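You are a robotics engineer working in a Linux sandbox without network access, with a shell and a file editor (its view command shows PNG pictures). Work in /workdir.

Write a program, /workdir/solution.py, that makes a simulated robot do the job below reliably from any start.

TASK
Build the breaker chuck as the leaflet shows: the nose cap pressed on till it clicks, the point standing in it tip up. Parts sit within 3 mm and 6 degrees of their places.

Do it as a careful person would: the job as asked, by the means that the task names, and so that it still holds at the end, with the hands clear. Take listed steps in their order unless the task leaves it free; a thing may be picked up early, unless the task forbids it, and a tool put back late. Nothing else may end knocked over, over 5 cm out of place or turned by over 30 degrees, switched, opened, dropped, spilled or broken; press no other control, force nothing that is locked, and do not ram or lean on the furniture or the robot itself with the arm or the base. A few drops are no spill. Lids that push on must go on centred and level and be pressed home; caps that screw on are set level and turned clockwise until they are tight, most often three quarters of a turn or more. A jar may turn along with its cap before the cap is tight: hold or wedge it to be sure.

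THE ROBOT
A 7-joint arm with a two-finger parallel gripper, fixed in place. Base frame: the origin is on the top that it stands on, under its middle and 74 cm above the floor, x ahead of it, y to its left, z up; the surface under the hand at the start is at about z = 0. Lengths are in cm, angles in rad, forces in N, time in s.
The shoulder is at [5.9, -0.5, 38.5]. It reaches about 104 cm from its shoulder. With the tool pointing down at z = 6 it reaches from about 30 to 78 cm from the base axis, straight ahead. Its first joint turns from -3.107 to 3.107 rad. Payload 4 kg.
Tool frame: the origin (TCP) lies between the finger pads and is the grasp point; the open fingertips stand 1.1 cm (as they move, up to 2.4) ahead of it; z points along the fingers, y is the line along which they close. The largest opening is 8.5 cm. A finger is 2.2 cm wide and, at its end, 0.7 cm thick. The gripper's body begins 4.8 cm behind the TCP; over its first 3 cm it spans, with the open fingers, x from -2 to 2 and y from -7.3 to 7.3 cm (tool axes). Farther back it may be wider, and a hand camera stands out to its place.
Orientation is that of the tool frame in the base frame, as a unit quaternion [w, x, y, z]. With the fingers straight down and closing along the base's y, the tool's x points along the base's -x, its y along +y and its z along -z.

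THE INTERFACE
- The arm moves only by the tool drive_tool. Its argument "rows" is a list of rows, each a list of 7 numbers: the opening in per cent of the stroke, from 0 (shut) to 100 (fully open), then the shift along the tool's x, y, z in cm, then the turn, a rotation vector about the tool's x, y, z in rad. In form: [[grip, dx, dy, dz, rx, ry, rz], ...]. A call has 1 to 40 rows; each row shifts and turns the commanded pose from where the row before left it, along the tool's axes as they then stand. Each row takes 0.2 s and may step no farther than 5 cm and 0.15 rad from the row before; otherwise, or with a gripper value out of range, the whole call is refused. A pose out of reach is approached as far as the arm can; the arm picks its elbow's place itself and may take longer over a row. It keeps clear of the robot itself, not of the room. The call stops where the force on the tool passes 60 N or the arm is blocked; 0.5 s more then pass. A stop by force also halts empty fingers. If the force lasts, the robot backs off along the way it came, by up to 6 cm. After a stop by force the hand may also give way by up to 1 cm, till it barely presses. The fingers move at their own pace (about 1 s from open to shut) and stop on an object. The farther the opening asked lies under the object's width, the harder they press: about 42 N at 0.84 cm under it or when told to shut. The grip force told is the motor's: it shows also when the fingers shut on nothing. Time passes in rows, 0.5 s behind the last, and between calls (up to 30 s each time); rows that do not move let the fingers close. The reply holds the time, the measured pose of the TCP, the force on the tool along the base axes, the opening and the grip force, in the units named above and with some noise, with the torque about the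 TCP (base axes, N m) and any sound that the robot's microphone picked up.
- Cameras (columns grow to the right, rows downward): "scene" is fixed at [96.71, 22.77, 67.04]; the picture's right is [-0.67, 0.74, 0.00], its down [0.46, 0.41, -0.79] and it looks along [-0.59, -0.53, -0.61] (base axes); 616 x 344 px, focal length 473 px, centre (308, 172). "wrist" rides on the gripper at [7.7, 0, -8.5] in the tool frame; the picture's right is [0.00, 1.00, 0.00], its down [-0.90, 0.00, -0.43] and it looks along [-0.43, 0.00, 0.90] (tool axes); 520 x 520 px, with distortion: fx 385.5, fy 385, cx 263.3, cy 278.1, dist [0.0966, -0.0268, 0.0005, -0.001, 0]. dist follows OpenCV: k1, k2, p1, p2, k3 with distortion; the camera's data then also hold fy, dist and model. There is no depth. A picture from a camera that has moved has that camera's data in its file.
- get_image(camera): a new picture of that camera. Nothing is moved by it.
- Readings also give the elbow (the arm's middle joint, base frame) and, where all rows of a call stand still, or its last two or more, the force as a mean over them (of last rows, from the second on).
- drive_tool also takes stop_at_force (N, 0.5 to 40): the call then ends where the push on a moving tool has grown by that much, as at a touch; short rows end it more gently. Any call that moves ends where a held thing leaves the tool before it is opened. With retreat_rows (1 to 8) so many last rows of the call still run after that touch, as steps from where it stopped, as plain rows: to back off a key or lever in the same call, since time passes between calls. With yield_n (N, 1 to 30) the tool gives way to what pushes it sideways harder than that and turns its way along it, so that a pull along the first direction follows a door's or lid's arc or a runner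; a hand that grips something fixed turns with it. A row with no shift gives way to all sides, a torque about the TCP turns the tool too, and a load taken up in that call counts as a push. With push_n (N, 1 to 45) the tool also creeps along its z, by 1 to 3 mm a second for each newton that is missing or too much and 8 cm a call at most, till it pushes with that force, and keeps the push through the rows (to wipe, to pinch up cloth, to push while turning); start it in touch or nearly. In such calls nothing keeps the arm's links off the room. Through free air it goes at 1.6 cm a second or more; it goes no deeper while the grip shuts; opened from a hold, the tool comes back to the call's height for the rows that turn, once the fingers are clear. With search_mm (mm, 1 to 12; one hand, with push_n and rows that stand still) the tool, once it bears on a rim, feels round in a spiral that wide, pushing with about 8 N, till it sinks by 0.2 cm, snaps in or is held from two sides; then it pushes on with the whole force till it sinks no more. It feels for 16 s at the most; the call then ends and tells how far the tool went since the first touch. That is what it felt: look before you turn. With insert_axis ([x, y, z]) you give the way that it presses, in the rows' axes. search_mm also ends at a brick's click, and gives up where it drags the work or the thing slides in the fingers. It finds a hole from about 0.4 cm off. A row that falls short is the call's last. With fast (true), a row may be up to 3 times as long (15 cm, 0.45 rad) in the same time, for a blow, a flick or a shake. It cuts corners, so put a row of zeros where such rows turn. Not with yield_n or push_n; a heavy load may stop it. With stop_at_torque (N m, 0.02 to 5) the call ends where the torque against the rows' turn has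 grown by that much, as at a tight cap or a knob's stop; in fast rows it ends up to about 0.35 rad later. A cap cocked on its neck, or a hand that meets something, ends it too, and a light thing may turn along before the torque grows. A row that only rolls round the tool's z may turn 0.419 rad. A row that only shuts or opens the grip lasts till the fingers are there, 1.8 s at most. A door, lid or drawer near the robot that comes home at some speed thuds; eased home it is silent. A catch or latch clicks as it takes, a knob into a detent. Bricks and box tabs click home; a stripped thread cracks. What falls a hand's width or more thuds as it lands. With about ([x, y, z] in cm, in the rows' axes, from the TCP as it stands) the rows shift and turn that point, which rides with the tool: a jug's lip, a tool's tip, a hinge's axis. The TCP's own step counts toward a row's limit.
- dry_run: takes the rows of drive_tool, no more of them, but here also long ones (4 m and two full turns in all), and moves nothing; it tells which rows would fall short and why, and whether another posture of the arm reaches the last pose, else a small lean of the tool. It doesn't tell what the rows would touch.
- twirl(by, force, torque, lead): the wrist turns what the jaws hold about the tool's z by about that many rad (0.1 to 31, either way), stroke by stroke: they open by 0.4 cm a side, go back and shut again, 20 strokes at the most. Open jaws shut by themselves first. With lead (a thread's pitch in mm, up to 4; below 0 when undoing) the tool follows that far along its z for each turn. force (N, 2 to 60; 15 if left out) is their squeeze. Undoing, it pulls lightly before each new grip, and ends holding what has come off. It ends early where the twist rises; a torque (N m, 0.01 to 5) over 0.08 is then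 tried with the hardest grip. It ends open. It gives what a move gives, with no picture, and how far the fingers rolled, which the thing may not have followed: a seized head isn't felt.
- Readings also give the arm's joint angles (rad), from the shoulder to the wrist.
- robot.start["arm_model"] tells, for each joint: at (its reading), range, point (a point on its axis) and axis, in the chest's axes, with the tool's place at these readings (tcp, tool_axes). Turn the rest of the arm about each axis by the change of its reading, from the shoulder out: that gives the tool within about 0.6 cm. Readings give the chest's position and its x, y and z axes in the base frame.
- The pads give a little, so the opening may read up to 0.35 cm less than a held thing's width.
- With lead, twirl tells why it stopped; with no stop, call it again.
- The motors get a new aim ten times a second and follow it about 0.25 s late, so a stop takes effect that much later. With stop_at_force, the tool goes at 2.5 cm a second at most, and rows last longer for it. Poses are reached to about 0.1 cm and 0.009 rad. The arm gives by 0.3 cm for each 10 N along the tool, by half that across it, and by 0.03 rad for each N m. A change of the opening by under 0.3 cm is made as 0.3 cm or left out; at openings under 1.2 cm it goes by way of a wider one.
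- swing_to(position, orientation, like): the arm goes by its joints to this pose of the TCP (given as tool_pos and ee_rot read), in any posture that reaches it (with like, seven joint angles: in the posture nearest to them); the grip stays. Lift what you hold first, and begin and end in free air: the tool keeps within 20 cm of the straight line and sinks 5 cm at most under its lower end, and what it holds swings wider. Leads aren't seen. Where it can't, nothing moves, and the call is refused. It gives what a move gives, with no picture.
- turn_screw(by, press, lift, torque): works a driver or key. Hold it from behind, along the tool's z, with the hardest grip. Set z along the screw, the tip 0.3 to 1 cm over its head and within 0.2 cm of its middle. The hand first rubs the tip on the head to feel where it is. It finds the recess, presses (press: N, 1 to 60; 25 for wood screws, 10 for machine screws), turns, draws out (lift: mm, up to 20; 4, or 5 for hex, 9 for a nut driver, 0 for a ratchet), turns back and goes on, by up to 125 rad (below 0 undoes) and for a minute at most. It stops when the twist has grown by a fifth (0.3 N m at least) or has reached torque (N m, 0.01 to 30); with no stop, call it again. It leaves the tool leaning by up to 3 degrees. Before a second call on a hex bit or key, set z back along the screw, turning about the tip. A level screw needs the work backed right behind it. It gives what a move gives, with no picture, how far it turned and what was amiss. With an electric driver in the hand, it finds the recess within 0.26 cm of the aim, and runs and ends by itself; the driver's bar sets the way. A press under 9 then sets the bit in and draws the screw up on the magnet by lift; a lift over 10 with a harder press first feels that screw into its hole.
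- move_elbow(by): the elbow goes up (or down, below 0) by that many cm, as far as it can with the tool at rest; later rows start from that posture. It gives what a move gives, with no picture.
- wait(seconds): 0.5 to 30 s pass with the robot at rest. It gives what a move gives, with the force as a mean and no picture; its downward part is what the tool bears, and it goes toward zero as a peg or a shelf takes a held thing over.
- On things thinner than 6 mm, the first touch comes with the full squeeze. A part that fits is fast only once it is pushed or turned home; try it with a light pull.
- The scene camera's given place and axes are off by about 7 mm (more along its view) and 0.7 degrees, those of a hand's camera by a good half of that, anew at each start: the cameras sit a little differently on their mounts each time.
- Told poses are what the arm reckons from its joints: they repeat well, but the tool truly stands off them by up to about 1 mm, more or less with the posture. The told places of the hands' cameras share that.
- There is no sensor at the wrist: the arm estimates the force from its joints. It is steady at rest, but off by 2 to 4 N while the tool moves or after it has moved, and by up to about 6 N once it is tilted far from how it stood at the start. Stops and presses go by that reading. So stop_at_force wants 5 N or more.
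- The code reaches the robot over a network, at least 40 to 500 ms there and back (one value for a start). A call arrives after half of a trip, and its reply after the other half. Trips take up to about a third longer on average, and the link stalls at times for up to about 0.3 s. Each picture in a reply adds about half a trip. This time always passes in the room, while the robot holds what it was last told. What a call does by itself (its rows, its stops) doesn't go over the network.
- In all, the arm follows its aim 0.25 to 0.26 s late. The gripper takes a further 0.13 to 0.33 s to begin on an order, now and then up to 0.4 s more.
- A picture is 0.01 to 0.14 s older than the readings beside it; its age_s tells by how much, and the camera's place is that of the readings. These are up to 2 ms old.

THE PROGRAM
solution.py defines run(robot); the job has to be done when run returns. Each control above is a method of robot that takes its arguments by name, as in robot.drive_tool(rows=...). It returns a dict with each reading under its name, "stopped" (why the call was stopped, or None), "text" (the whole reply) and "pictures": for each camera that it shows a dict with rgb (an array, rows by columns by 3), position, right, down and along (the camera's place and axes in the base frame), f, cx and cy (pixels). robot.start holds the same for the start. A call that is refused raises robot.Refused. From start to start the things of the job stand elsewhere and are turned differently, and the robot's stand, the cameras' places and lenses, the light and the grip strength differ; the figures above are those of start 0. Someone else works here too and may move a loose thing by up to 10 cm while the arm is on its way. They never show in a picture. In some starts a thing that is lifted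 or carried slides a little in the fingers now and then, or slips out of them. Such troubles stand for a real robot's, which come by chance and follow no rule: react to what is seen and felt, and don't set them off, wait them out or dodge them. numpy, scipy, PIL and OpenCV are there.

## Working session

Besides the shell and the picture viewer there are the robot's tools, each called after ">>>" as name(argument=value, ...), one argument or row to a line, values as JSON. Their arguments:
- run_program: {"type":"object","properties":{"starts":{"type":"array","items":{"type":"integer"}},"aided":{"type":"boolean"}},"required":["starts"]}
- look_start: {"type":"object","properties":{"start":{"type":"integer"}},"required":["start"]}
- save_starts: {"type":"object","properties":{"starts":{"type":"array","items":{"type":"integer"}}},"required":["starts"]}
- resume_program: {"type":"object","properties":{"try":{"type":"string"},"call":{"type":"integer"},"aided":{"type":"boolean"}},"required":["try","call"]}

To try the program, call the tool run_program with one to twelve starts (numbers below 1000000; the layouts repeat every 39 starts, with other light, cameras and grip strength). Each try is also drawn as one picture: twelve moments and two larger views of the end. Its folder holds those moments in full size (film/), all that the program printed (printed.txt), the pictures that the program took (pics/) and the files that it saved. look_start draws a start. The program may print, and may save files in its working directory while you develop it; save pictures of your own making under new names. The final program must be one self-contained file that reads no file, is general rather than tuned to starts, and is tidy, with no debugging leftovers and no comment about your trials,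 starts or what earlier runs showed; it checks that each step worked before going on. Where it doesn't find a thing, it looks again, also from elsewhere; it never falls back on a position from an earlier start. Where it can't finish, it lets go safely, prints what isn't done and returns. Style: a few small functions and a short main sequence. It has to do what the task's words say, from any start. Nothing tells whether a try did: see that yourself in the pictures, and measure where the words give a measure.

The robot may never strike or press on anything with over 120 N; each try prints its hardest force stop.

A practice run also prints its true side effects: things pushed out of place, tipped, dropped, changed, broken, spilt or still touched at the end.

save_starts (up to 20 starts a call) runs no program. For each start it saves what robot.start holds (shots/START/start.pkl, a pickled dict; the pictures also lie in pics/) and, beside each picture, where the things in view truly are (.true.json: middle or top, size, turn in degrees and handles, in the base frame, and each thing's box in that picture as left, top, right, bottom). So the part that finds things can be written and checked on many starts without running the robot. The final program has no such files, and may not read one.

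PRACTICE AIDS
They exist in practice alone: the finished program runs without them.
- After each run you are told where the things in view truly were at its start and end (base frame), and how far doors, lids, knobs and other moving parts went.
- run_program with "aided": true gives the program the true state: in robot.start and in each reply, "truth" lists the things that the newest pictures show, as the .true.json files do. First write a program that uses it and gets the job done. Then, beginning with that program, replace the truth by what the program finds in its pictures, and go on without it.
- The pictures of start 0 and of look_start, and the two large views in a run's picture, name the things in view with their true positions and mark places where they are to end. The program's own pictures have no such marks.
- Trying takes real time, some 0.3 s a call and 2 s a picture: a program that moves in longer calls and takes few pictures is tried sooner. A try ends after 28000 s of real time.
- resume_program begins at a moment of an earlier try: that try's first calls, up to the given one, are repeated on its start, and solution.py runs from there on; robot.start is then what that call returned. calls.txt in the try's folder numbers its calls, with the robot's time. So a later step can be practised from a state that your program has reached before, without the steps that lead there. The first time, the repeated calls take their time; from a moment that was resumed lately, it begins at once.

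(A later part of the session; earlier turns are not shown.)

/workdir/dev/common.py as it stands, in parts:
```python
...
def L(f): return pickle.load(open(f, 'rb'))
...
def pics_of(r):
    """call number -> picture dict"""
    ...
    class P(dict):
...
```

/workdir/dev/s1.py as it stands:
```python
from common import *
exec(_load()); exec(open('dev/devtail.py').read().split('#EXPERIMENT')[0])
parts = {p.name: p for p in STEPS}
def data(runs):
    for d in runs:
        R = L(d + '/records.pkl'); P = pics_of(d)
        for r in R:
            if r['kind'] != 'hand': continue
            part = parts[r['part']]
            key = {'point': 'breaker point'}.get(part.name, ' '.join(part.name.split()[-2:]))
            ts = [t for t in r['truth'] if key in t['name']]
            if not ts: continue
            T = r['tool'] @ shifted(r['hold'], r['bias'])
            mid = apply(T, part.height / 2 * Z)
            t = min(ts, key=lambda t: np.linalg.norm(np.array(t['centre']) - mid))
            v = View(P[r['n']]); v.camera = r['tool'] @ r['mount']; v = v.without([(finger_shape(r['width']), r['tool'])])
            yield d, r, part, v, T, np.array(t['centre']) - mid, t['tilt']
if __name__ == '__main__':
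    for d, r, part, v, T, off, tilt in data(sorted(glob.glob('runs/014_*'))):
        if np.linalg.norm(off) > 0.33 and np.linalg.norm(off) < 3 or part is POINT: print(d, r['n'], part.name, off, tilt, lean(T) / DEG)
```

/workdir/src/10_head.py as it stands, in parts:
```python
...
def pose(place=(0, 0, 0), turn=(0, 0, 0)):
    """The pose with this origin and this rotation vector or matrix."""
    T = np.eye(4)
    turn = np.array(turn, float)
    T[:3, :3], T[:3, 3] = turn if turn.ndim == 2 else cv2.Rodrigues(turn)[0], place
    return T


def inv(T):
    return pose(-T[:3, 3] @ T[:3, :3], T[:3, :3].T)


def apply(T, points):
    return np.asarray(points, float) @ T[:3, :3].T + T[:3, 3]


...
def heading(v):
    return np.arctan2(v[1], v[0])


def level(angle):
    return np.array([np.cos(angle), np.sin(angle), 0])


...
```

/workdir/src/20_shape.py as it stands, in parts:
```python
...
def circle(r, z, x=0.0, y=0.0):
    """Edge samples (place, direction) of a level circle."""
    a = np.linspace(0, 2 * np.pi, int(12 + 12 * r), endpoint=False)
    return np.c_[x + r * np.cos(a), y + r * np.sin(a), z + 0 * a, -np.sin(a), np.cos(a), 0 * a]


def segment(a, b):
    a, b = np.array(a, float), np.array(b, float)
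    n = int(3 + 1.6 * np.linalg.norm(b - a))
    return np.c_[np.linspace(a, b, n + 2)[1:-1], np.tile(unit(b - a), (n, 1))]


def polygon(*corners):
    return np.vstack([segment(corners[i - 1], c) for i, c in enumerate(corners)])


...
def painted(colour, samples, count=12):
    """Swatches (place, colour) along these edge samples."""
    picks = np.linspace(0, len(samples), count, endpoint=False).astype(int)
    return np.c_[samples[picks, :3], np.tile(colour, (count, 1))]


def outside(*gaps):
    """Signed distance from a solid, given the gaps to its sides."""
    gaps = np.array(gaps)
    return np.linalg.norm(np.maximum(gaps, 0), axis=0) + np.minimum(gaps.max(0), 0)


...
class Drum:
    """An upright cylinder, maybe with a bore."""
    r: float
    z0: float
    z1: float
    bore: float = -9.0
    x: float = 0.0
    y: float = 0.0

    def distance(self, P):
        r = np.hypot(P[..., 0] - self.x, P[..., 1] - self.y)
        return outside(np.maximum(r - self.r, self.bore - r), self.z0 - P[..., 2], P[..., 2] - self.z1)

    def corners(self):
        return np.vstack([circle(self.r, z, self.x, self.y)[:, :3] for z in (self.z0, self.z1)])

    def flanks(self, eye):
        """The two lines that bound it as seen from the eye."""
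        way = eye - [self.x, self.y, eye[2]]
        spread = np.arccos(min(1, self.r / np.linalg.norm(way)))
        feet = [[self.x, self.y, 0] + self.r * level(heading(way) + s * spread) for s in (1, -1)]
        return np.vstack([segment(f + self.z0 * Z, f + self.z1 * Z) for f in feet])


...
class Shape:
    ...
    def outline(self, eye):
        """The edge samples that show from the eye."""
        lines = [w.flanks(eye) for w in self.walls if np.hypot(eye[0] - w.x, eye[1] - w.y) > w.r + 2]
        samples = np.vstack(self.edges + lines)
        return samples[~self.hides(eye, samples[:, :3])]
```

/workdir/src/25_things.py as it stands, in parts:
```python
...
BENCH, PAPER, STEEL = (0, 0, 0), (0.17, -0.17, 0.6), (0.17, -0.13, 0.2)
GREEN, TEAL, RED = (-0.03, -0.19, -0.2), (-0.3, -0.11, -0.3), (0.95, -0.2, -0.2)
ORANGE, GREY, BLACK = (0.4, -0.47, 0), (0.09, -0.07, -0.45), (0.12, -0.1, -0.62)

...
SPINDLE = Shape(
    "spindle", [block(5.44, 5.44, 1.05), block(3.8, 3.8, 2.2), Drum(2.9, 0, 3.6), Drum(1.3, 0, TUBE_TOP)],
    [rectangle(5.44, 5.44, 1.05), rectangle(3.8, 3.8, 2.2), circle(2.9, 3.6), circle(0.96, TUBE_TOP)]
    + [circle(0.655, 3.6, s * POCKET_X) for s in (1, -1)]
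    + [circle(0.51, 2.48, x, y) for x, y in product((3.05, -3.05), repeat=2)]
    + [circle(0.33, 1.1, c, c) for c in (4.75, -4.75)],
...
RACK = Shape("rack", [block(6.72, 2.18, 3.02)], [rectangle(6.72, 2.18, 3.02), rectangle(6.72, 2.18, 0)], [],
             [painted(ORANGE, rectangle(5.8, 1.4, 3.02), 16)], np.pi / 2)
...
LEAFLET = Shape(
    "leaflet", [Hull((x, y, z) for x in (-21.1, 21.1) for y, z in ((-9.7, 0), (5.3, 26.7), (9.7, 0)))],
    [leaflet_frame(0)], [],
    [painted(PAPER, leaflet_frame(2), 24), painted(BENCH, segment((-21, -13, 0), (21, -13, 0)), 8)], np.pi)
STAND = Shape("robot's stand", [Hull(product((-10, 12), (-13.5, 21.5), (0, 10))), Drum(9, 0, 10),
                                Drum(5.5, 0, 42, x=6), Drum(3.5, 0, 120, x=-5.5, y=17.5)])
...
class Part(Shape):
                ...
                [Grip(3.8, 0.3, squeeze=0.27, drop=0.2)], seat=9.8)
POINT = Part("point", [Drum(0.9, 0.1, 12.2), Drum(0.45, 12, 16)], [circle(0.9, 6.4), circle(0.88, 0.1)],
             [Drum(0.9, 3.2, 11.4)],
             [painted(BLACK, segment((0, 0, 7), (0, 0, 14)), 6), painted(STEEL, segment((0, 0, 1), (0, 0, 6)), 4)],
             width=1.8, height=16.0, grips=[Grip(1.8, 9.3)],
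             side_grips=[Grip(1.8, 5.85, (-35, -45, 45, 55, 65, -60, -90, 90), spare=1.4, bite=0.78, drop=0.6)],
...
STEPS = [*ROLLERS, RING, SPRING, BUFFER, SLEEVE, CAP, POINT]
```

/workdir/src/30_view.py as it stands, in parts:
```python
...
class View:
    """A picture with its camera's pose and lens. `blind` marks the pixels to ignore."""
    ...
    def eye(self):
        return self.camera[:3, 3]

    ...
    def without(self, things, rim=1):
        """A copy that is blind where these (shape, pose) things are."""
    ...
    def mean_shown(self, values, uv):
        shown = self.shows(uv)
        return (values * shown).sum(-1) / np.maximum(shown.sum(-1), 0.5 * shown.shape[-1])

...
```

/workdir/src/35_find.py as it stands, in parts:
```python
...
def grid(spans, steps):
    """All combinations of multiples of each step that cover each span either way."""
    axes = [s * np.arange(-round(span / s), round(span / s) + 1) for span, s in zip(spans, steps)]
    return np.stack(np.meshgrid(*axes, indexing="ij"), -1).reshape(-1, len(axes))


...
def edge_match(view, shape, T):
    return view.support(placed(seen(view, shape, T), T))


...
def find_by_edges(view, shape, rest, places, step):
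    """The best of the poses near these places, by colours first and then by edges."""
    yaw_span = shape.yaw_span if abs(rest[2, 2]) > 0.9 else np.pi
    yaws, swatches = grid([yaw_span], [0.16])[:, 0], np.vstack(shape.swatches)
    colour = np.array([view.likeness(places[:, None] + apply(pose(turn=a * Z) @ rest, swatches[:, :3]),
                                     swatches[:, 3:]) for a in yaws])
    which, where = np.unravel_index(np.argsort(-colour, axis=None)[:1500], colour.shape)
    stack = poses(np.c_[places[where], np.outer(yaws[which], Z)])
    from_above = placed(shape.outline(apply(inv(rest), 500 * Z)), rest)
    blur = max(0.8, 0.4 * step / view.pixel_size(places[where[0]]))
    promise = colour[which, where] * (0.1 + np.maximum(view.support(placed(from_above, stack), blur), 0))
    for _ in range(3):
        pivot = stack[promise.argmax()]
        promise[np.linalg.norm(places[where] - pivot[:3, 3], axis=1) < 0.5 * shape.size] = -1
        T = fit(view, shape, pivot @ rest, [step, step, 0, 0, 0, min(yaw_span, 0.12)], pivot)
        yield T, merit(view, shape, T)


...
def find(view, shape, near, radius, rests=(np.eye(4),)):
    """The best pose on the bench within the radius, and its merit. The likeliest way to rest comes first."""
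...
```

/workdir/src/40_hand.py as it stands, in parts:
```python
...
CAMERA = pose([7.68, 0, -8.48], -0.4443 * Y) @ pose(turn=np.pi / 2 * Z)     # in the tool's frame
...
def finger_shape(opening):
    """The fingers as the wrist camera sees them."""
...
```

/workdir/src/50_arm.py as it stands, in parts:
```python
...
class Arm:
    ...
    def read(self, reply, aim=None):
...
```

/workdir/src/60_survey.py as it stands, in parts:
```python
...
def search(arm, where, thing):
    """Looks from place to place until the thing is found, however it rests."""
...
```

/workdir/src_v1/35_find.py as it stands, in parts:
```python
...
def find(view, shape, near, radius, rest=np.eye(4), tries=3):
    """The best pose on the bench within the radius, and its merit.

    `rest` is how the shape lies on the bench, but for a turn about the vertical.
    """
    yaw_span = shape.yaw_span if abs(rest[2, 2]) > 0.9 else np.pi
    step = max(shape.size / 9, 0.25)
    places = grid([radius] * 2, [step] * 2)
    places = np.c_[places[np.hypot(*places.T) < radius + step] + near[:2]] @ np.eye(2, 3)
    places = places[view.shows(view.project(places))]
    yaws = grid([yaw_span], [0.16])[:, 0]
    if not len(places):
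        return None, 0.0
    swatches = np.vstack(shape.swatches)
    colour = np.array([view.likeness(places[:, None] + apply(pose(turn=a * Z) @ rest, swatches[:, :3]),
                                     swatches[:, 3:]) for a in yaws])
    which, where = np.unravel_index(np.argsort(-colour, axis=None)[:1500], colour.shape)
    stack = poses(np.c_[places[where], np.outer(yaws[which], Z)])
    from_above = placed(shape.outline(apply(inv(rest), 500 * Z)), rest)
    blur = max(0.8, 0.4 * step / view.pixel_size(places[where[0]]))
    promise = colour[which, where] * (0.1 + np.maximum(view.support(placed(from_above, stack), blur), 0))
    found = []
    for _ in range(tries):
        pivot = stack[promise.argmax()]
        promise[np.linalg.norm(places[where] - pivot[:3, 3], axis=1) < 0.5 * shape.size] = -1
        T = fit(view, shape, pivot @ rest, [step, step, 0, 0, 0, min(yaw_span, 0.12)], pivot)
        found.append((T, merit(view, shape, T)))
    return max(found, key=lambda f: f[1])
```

View /workdir/view/a.png

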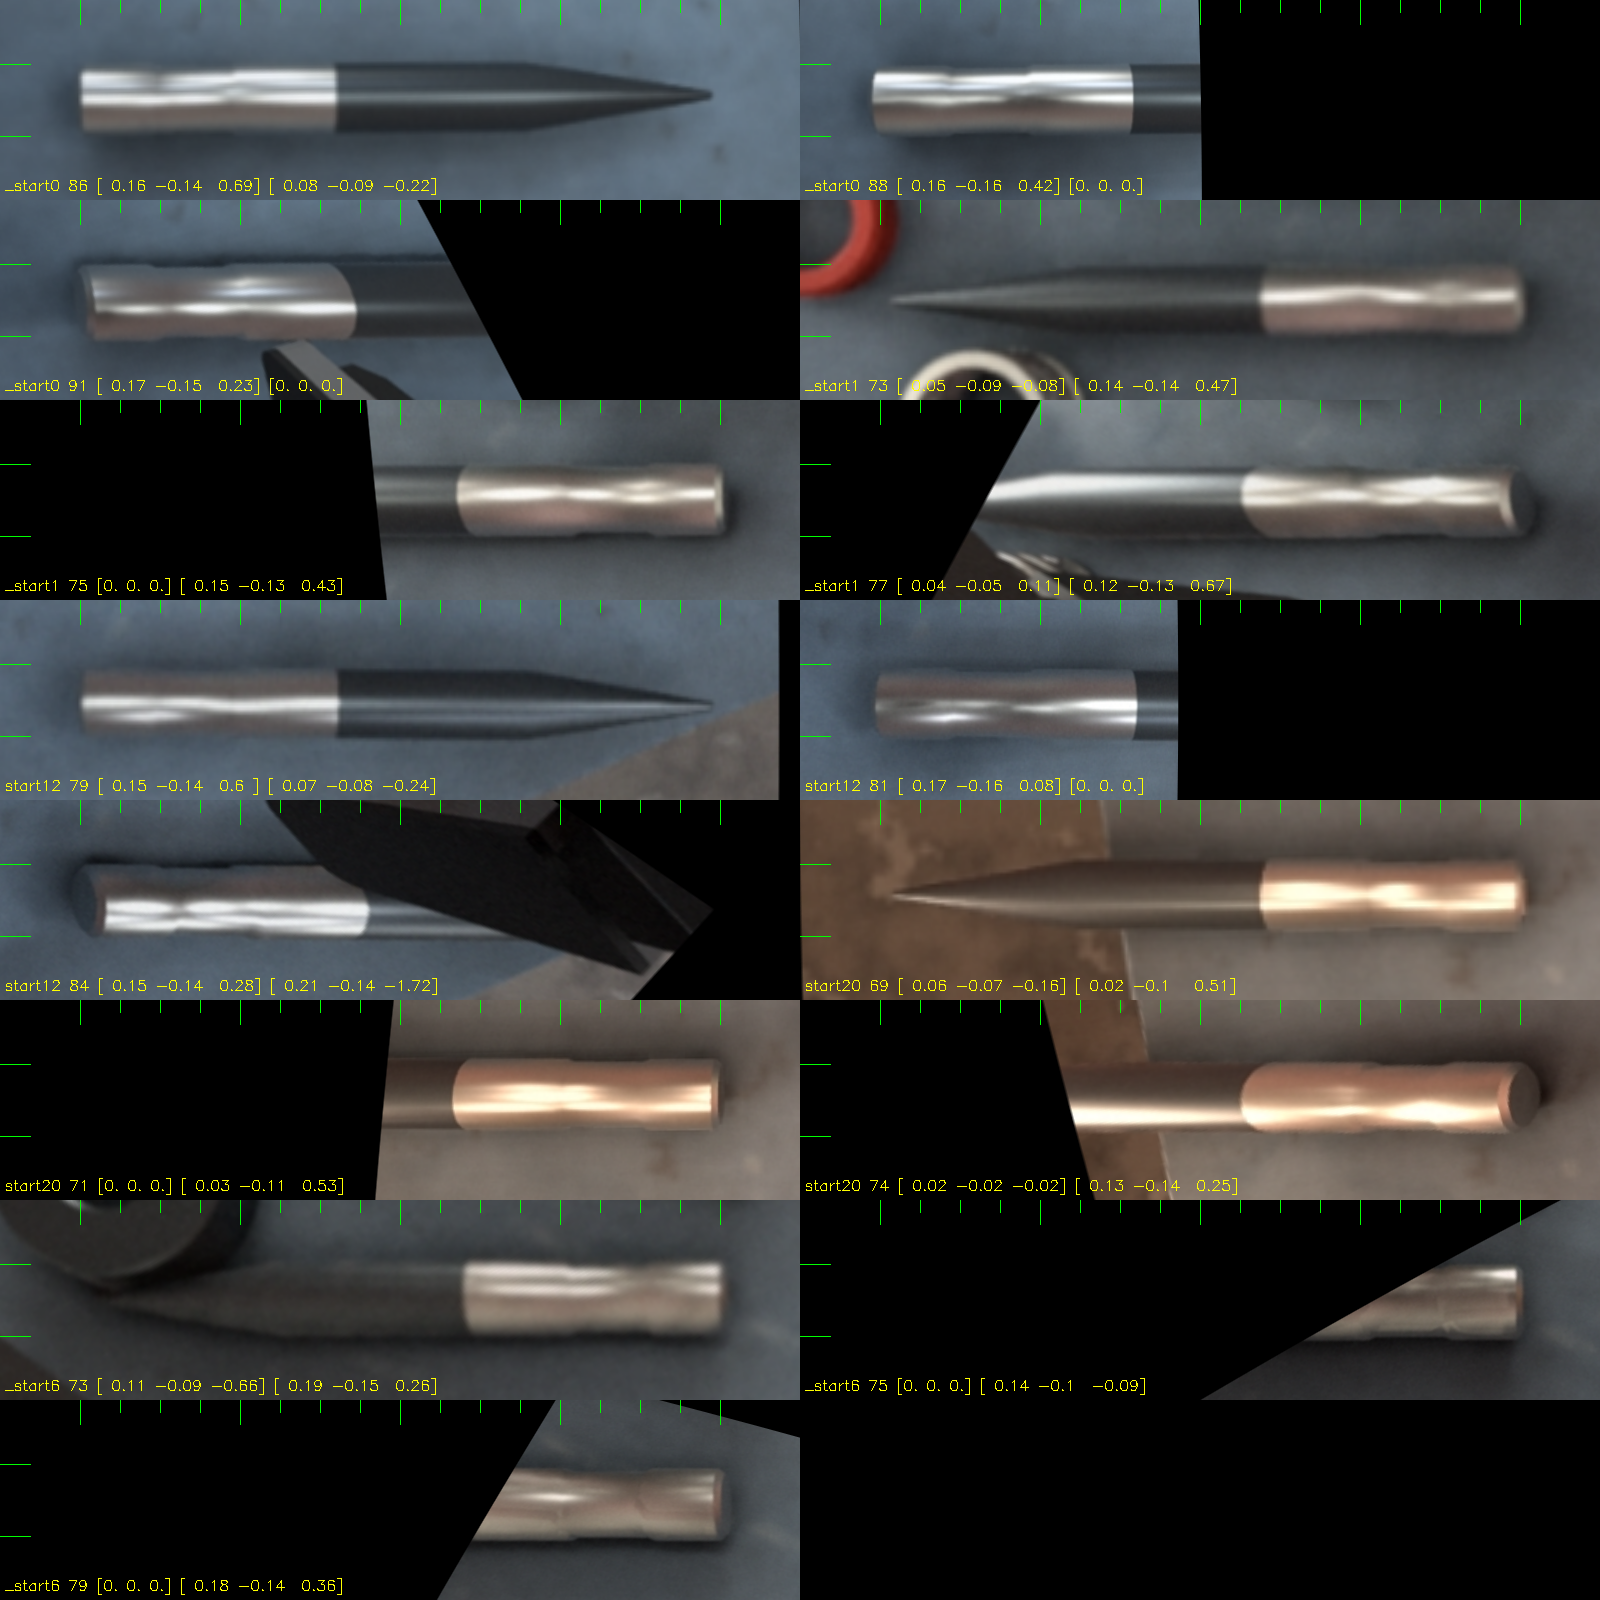

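```bash
cd /workdir && cp -r src src_v2 && python - <<'E'
import re
def sub(f, a, b, n=1):
    s = open(f).read(); assert s.count(a) >= 1, (f, a); open(f, 'w').write(s.replace(a, b))
sub('src/20_shape.py', '''    """An upright cylinder, maybe with a bore."""
    r: float
    z0: float
    z1: float
    bore: float = -9.0
    x: float = 0.0
    y: float = 0.0

    def distance(self, P):
        r = np.hypot(P[..., 0] - self.x, P[..., 1] - self.y)
        return outside(np.maximum(r - self.r, self.bore - r), self.z0 - P[..., 2], P[..., 2] - self.z1)

    def corners(self):
        return np.vstack([circle(self.r, z, self.x, self.y)[:, :3] for z in (self.z0, self.z1)])

    def flanks(self, eye):
        """The two lines that bound it as seen from the eye."""
        way = eye - [self.x, self.y, eye[2]]
        spread = np.arccos(min(1, self.r / np.linalg.norm(way)))
        feet = [[self.x, self.y, 0] + self.r * level(heading(way) + s * spread) for s in (1, -1)]
        return np.vstack([segment(f + self.z0 * Z, f + self.z1 * Z) for f in feet])
''', '''    """An upright cylinder or cone, maybe with a bore."""
    r: float
    z0: float
    z1: float
    bore: float = -9.0
    x: float = 0.0
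    y: float = 0.0
    taper: float = 0.0      # loss of radius for each cm of height

    def radius(self, z):
        return self.r - self.taper * (z - self.z0)

    def distance(self, P):
        r, z = np.hypot(P[..., 0] - self.x, P[..., 1] - self.y), P[..., 2]
        return outside(np.maximum(r - self.radius(z), self.bore - r), self.z0 - z, z - self.z1)

    def corners(self):
        return np.vstack([circle(self.radius(z), z, self.x, self.y)[:, :3] for z in (self.z0, self.z1)])

    def flanks(self, eye):
        """The lines that bound it as seen from the eye: two, or none from nearly end on."""
        foot = np.array([self.x, self.y, 0])
        cosine = self.radius(eye[2]) / (np.hypot(*(eye - foot)[:2]) + 1e-9)
        if abs(cosine) > 0.5:
            return []
        sides = [level(heading(eye - foot) + s * np.arccos(cosine)) for s in (1, -1)]
        return [segment(*(foot + z * Z + self.radius(z) * side for z in (self.z0, self.z1))) for side in sides]
''')
sub('src/20_shape.py', '''        lines = [w.flanks(eye) for w in self.walls if np.hypot(eye[0] - w.x, eye[1] - w.y) > w.r + 2]
        samples = np.vstack(self.edges + lines)
''', '''        samples = np.vstack(self.edges + [line for wall in self.walls for line in wall.flanks(eye)])
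''')
sub('src/25_things.py', '''POINT = Part("point", [Drum(0.9, 0.1, 12.2), Drum(0.45, 12, 16)], [circle(0.9, 6.4), circle(0.88, 0.1)],
             [Drum(0.9, 3.2, 11.4)],
             [painted(BLACK, segment((0, 0, 7), (0, 0, 14)), 6), painted(STEEL, segment((0, 0, 1), (0, 0, 6)), 4)],
''', '''SHAFT, TIP = Drum(0.89, 0.1, 11.2), Drum(0.89, 11.2, 15.9, taper=0.17)
POINT = Part("point", [SHAFT, TIP], [circle(0.9, 6.4), circle(0.88, 0.1)], [replace(SHAFT, z0=3.2), TIP],
             [painted(DARK, segment((0, 0, 7), (0, 0, 14)), 6), painted(STEEL, segment((0, 0, 1), (0, 0, 6)), 4),
              painted(BENCH, polygon((0, 2, 10), (0, 0, 19), (0, -2, 10))[:-9], 6)],
''')
sub('src/25_things.py', '''ORANGE, GREY, BLACK = (0.4, -0.47, 0), (0.09, -0.07, -0.45), (0.12, -0.1, -0.62)''',
 '''ORANGE, DARK, GREY, BLACK = (0.4, -0.47, 0), (0.08, -0.08, -0.35), (0.09, -0.07, -0.45), (0.12, -0.1, -0.62)''')
sub('src/30_view.py', 'np.maximum(shown.sum(-1), 0.5 * shown.shape[-1])', 'np.maximum(shown.sum(-1), 0.5 * shown.shape[-1] + 1e-9)')
E
sed -i 's/abs(cosine) > 0.5/abs(cosine) > 0.85/' src/20_shape.py
cat > dev/s8.py <<'E'
exec(open('dev/s1.py').read().split("if __name__")[0])
things = {t.name: t for t in [SPINDLE, RACK, LEAFLET, *STEPS]}
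d = 'runs/014_start9'; P = pics_of(d); R = L(d + '/records.pkl')
st = [r for r in R if r['kind'] == 'state'][-1]; where = {things[k]: T for k, T in st['where'].items() if k != 'point'}
for n in (224, 227, 229, 230, 232, 234, 237, 240, 254, 261, 287, 289, 291, 292, 296, 301, 302):
    v = View(P[n])
    if v.rgb.shape[0] == 520:
        tool = v.camera @ inv(CAMERA); v.camera = tool @ st['mount']; v = v.without([(finger_shape(3.8 if n == 224 else 3.2 if n in (237, 240) else 8.5), tool)])
    out = []
    for rest in POINT.rests:
        q, T = find(v.without(list(where.items()) + [(STAND, np.eye(4))]), POINT, where[SPINDLE][:3, 3], 60, [rest])
        out.append(f'{q:.2f} {apply(T, 8 * Z)}')
    print(n, out)
E
(python dev/f4.py point > /tmp/a.txt 2>&1 & python dev/s8.py > /tmp/b.txt 2>&1; wait; cat /tmp/a.txt /tmp/b.txt)
```

```text
_start0 86 h32 [90] 0.70 y90 d 0.11 0.3s | 0.51 y175 d 1.35 0.1s
_start0 88 h16 [90] 0.46 y261 d 0.81 0.4s | 0.37 y6 d 2.50 0.0s
_start0 91 h16 [90] 0.72 y91 d 0.14 0.2s | 0.27 y311 d 6.83 0.1s
_start1 73 h32 [90] 0.68 y270 d 0.16 0.3s | 0.49 y308 d 7.56 0.1s
_start1 75 h17 [90] 0.58 y274 d 0.37 0.3s | 0.40 y96 d 7.59 0.1s
_start1 77 h16 [90] 0.72 y271 d 0.36 0.2s | 0.30 y313 d 2.50 0.1s
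start12 79 h31 [90] 0.51 y265 d 6.59 0.3s | 0.51 y170 d 2.75 0.0s
start12 81 h16 [] 0.46 y164 d-1.00 0.4s | 0.37 y288 d-1.00 0.1s
start12 84 h16 [] 0.52 y164 d-1.00 0.2s | 0.39 y226 d-1.00 0.0s
start20 69 h32 [90] 0.41 y336 d23.24 0.2s | 0.40 y329 d 5.64 0.1s
start20 71 h17 [90] 0.61 y270 d 0.39 0.3s | 0.37 y18 d 7.65 0.1s
start20 74 h16 [90] 0.42 y269 d 1.62 0.3s | 0.29 y171 d 9.25 0.0s
_start6 73 h32 [90] 0.69 y270 d 0.14 0.2s | 0.31 y297 d20.78 0.0s
_start6 75 h16 [] 0.38 y9 d-1.00 0.3s | 0.28 y213 d-1.00 0.1s
_start6 79 h16 [] 0.48 y3 d-1.00 0.3s | 0.38 y263 d-1.00 0.1s
224 ['0.39 [42.95 31.51  0.9 ]', '0.38 [65.26 38.73  8.  ]']
227 ['0.44 [39.64 31.02  0.9 ]', '0.33 [50.2  30.46  8.  ]']
229 ['0.42 [27.11 22.46  0.9 ]', '0.28 [61.61 35.79  8.  ]']
230 ['0.51 [55.03 50.03  0.9 ]', '0.30 [60.2  36.07  8.  ]']
232 ['0.50 [24.76 27.37  0.9 ]', '0.49 [59.67 34.95  8.  ]']
234 ['0.29 [23.19 30.04  0.9 ]', '0.33 [33.01 26.28  8.  ]']
237 ['0.48 [ 51.01 -13.01   0.9 ]', '0.38 [ 68.86 -11.91   8.  ]']
240 ['0.47 [ 58.45 -11.78   0.9 ]', '0.21 [  4.88 -16.35   8.  ]']
254 ['0.39 [85.49 -7.59  0.9 ]', '0.39 [ 66.8  -10.73   8.  ]']
261 ['0.43 [45.23 29.99  0.9 ]', '0.38 [33.03 26.27  8.  ]']
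287 ['0.46 [45.18 29.87  0.9 ]', '0.39 [33.1 26.2  8. ]']
289 ['0.54 [59.06 35.86  0.9 ]', '0.32 [68.65 37.29  8.  ]']
291 ['0.38 [68.22 28.38  0.9 ]', '0.33 [64.3  31.54  8.  ]']
292 ['0.50 [55.03 50.03  0.9 ]', '0.28 [67.84 39.49  8.  ]']
296 ['0.55 [25.45 27.42  0.9 ]', '0.33 [28.13 29.93  8.  ]']
301 ['0.46 [ 67.13 -10.38   0.9 ]', '0.38 [ 56.86 -11.84   8.  ]']
302 ['0.51 [55.03 50.03  0.9 ]', '0.29 [60.17 36.1   8.  ]']
```

```bash
cd /workdir && cat > dev/ed.py <<'E'
def sub(f, a, b):
    import glob
    f = glob.glob(f'/workdir/src/{f}*')[0]
    s = open(f).read(); assert s.count(a) == 1, (f, s.count(a), a); open(f, 'w').write(s.replace(a, b))
def swap(f, name, text):
    """replace a top-level def"""
    import glob, re
    f = glob.glob(f'/workdir/src/{f}*')[0]
    s = open(f).read(); m = re.search(rf'^def {name}\(.*?(?=\n\n\n|\Z)', s, re.S | re.M); assert m, name
    open(f, 'w').write(s[:m.start()] + text.strip('\n') + ('\n' if m.end() == len(s) else '') + s[m.end():])
E
python - <<'E'
exec(open('/workdir/dev/ed.py').read())
swap('35', 'merit', '''
def colour_match(view, shape, T, shifts=np.zeros(3)):
    """How well the picture has every colour of the shape at this pose, or at shifts of it: 1 at best."""
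    likeness = [view.likeness(shifts[..., None, :] + apply(T, s[:, :3]), s[:, 3:]) for s in shape.swatches]
    return np.exp(np.average(np.log(np.add(likeness, 0.02)), axis=0, weights=[len(s) for s in shape.swatches]))


def merit(view, shape, T):
    """How well the picture shows the shape's edges and colours at this pose, from 0 to 1."""
    return np.sqrt(max(edge_match(view, shape, T), 0) * colour_match(view, shape, T))
''')
sub('35', '''    yaws, swatches = grid([yaw_span], [0.16])[:, 0], np.vstack(shape.swatches)
    colour = np.array([view.likeness(places[:, None] + apply(pose(turn=a * Z) @ rest, swatches[:, :3]),
                                     swatches[:, 3:]) for a in yaws])
''', '''    yaws = grid([yaw_span], [0.16])[:, 0]
    colour = np.array([colour_match(view, shape, pose(turn=a * Z) @ rest, places) for a in yaws])
''')
E
(python dev/f4.py point > /tmp/a.txt 2>&1 & python dev/s8.py > /tmp/b.txt 2>&1; wait; cat /tmp/a.txt /tmp/b.txt)
```

```text
_start0 86 h32 [90] 0.69 y90 d 0.11 0.3s | 0.51 y175 d 1.35 0.1s
_start0 88 h16 [90] 0.30 y278 d 4.63 0.4s | 0.31 y110 d 3.75 0.1s
_start0 91 h16 [90] 0.62 y91 d 0.14 0.3s | 0.16 y311 d 6.83 0.1s
_start1 73 h32 [90] 0.68 y270 d 0.16 0.2s | 0.46 y308 d 7.56 0.1s
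_start1 75 h17 [90] 0.33 y255 d 2.05 0.4s | 0.26 y161 d 6.82 0.1s
_start1 77 h16 [90] 0.53 y270 d 0.57 0.3s | 0.19 y353 d 8.37 0.0s
start12 79 h31 [90] 0.65 y90 d 0.11 0.3s | 0.50 y170 d 2.75 0.1s
start12 81 h16 [] 0.29 y344 d-1.00 0.5s | 0.16 y43 d-1.00 0.1s
start12 84 h16 [] 0.47 y164 d-1.00 0.4s | 0.21 y62 d-1.00 0.1s
start20 69 h32 [90] 0.37 y0 d10.38 0.3s | 0.38 y329 d 5.64 0.1s
start20 71 h17 [90] 0.37 y95 d 4.57 0.4s | 0.38 y18 d 7.65 0.1s
start20 74 h16 [90] 0.30 y82 d 8.02 0.3s | 0.29 y179 d 9.99 0.1s
_start6 73 h32 [90] 0.68 y270 d 0.14 0.2s | 0.33 y103 d12.01 0.0s
_start6 75 h16 [] 0.33 y26 d-1.00 0.3s | 0.16 y145 d-1.00 0.1s
_start6 79 h16 [] 0.36 y35 d-1.00 0.3s | 0.24 y276 d-1.00 0.1s
224 ['0.35 [48.17 31.87  0.9 ]', '0.37 [65.26 38.73  8.  ]']
227 ['0.36 [48.17 31.62  0.9 ]', '0.33 [49.87 32.26  8.  ]']
229 ['0.37 [41.15 31.45  0.9 ]', '0.31 [65.44 37.13  8.  ]']
230 ['0.52 [70.03 38.64  0.9 ]', '0.27 [60.2  36.07  8.  ]']
232 ['0.38 [30.33 28.11  0.9 ]', '0.45 [59.67 34.95  8.  ]']
234 ['0.34 [30.66 24.12  0.9 ]', '0.34 [42.24 16.63  8.  ]']
237 ['0.42 [56.62 -5.05  0.9 ]', '0.38 [ 64.85 -10.84   8.  ]']
240 ['0.39 [ 26.61 -17.19   0.9 ]', '0.25 [ 58.55 -12.27   8.  ]']
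254 ['0.38 [57.33 -5.08  0.9 ]', '0.38 [ 66.8  -10.73   8.  ]']
261 ['0.30 [ 52.12 -14.48   0.9 ]', '0.34 [42.17 16.58  8.  ]']
287 ['0.31 [ 52.1  -14.57   0.9 ]', '0.27 [42.71 16.28  8.  ]']
289 ['0.33 [56.74 36.46  0.9 ]', '0.40 [65.31 32.94  8.  ]']
291 ['0.45 [62.74 32.99  0.9 ]', '0.30 [60.96 33.    8.  ]']
292 ['0.54 [68.27 37.87  0.9 ]', '0.28 [60.15 36.07  8.  ]']
296 ['0.38 [29.77 45.35  0.9 ]', '0.30 [ 3.71 36.68  8.  ]']
301 ['0.38 [ 61.82 -11.24   0.9 ]', '0.39 [ 61.57 -11.06   8.  ]']
302 ['0.55 [68.22 37.85  0.9 ]', '0.26 [60.17 36.1   8.  ]']
```

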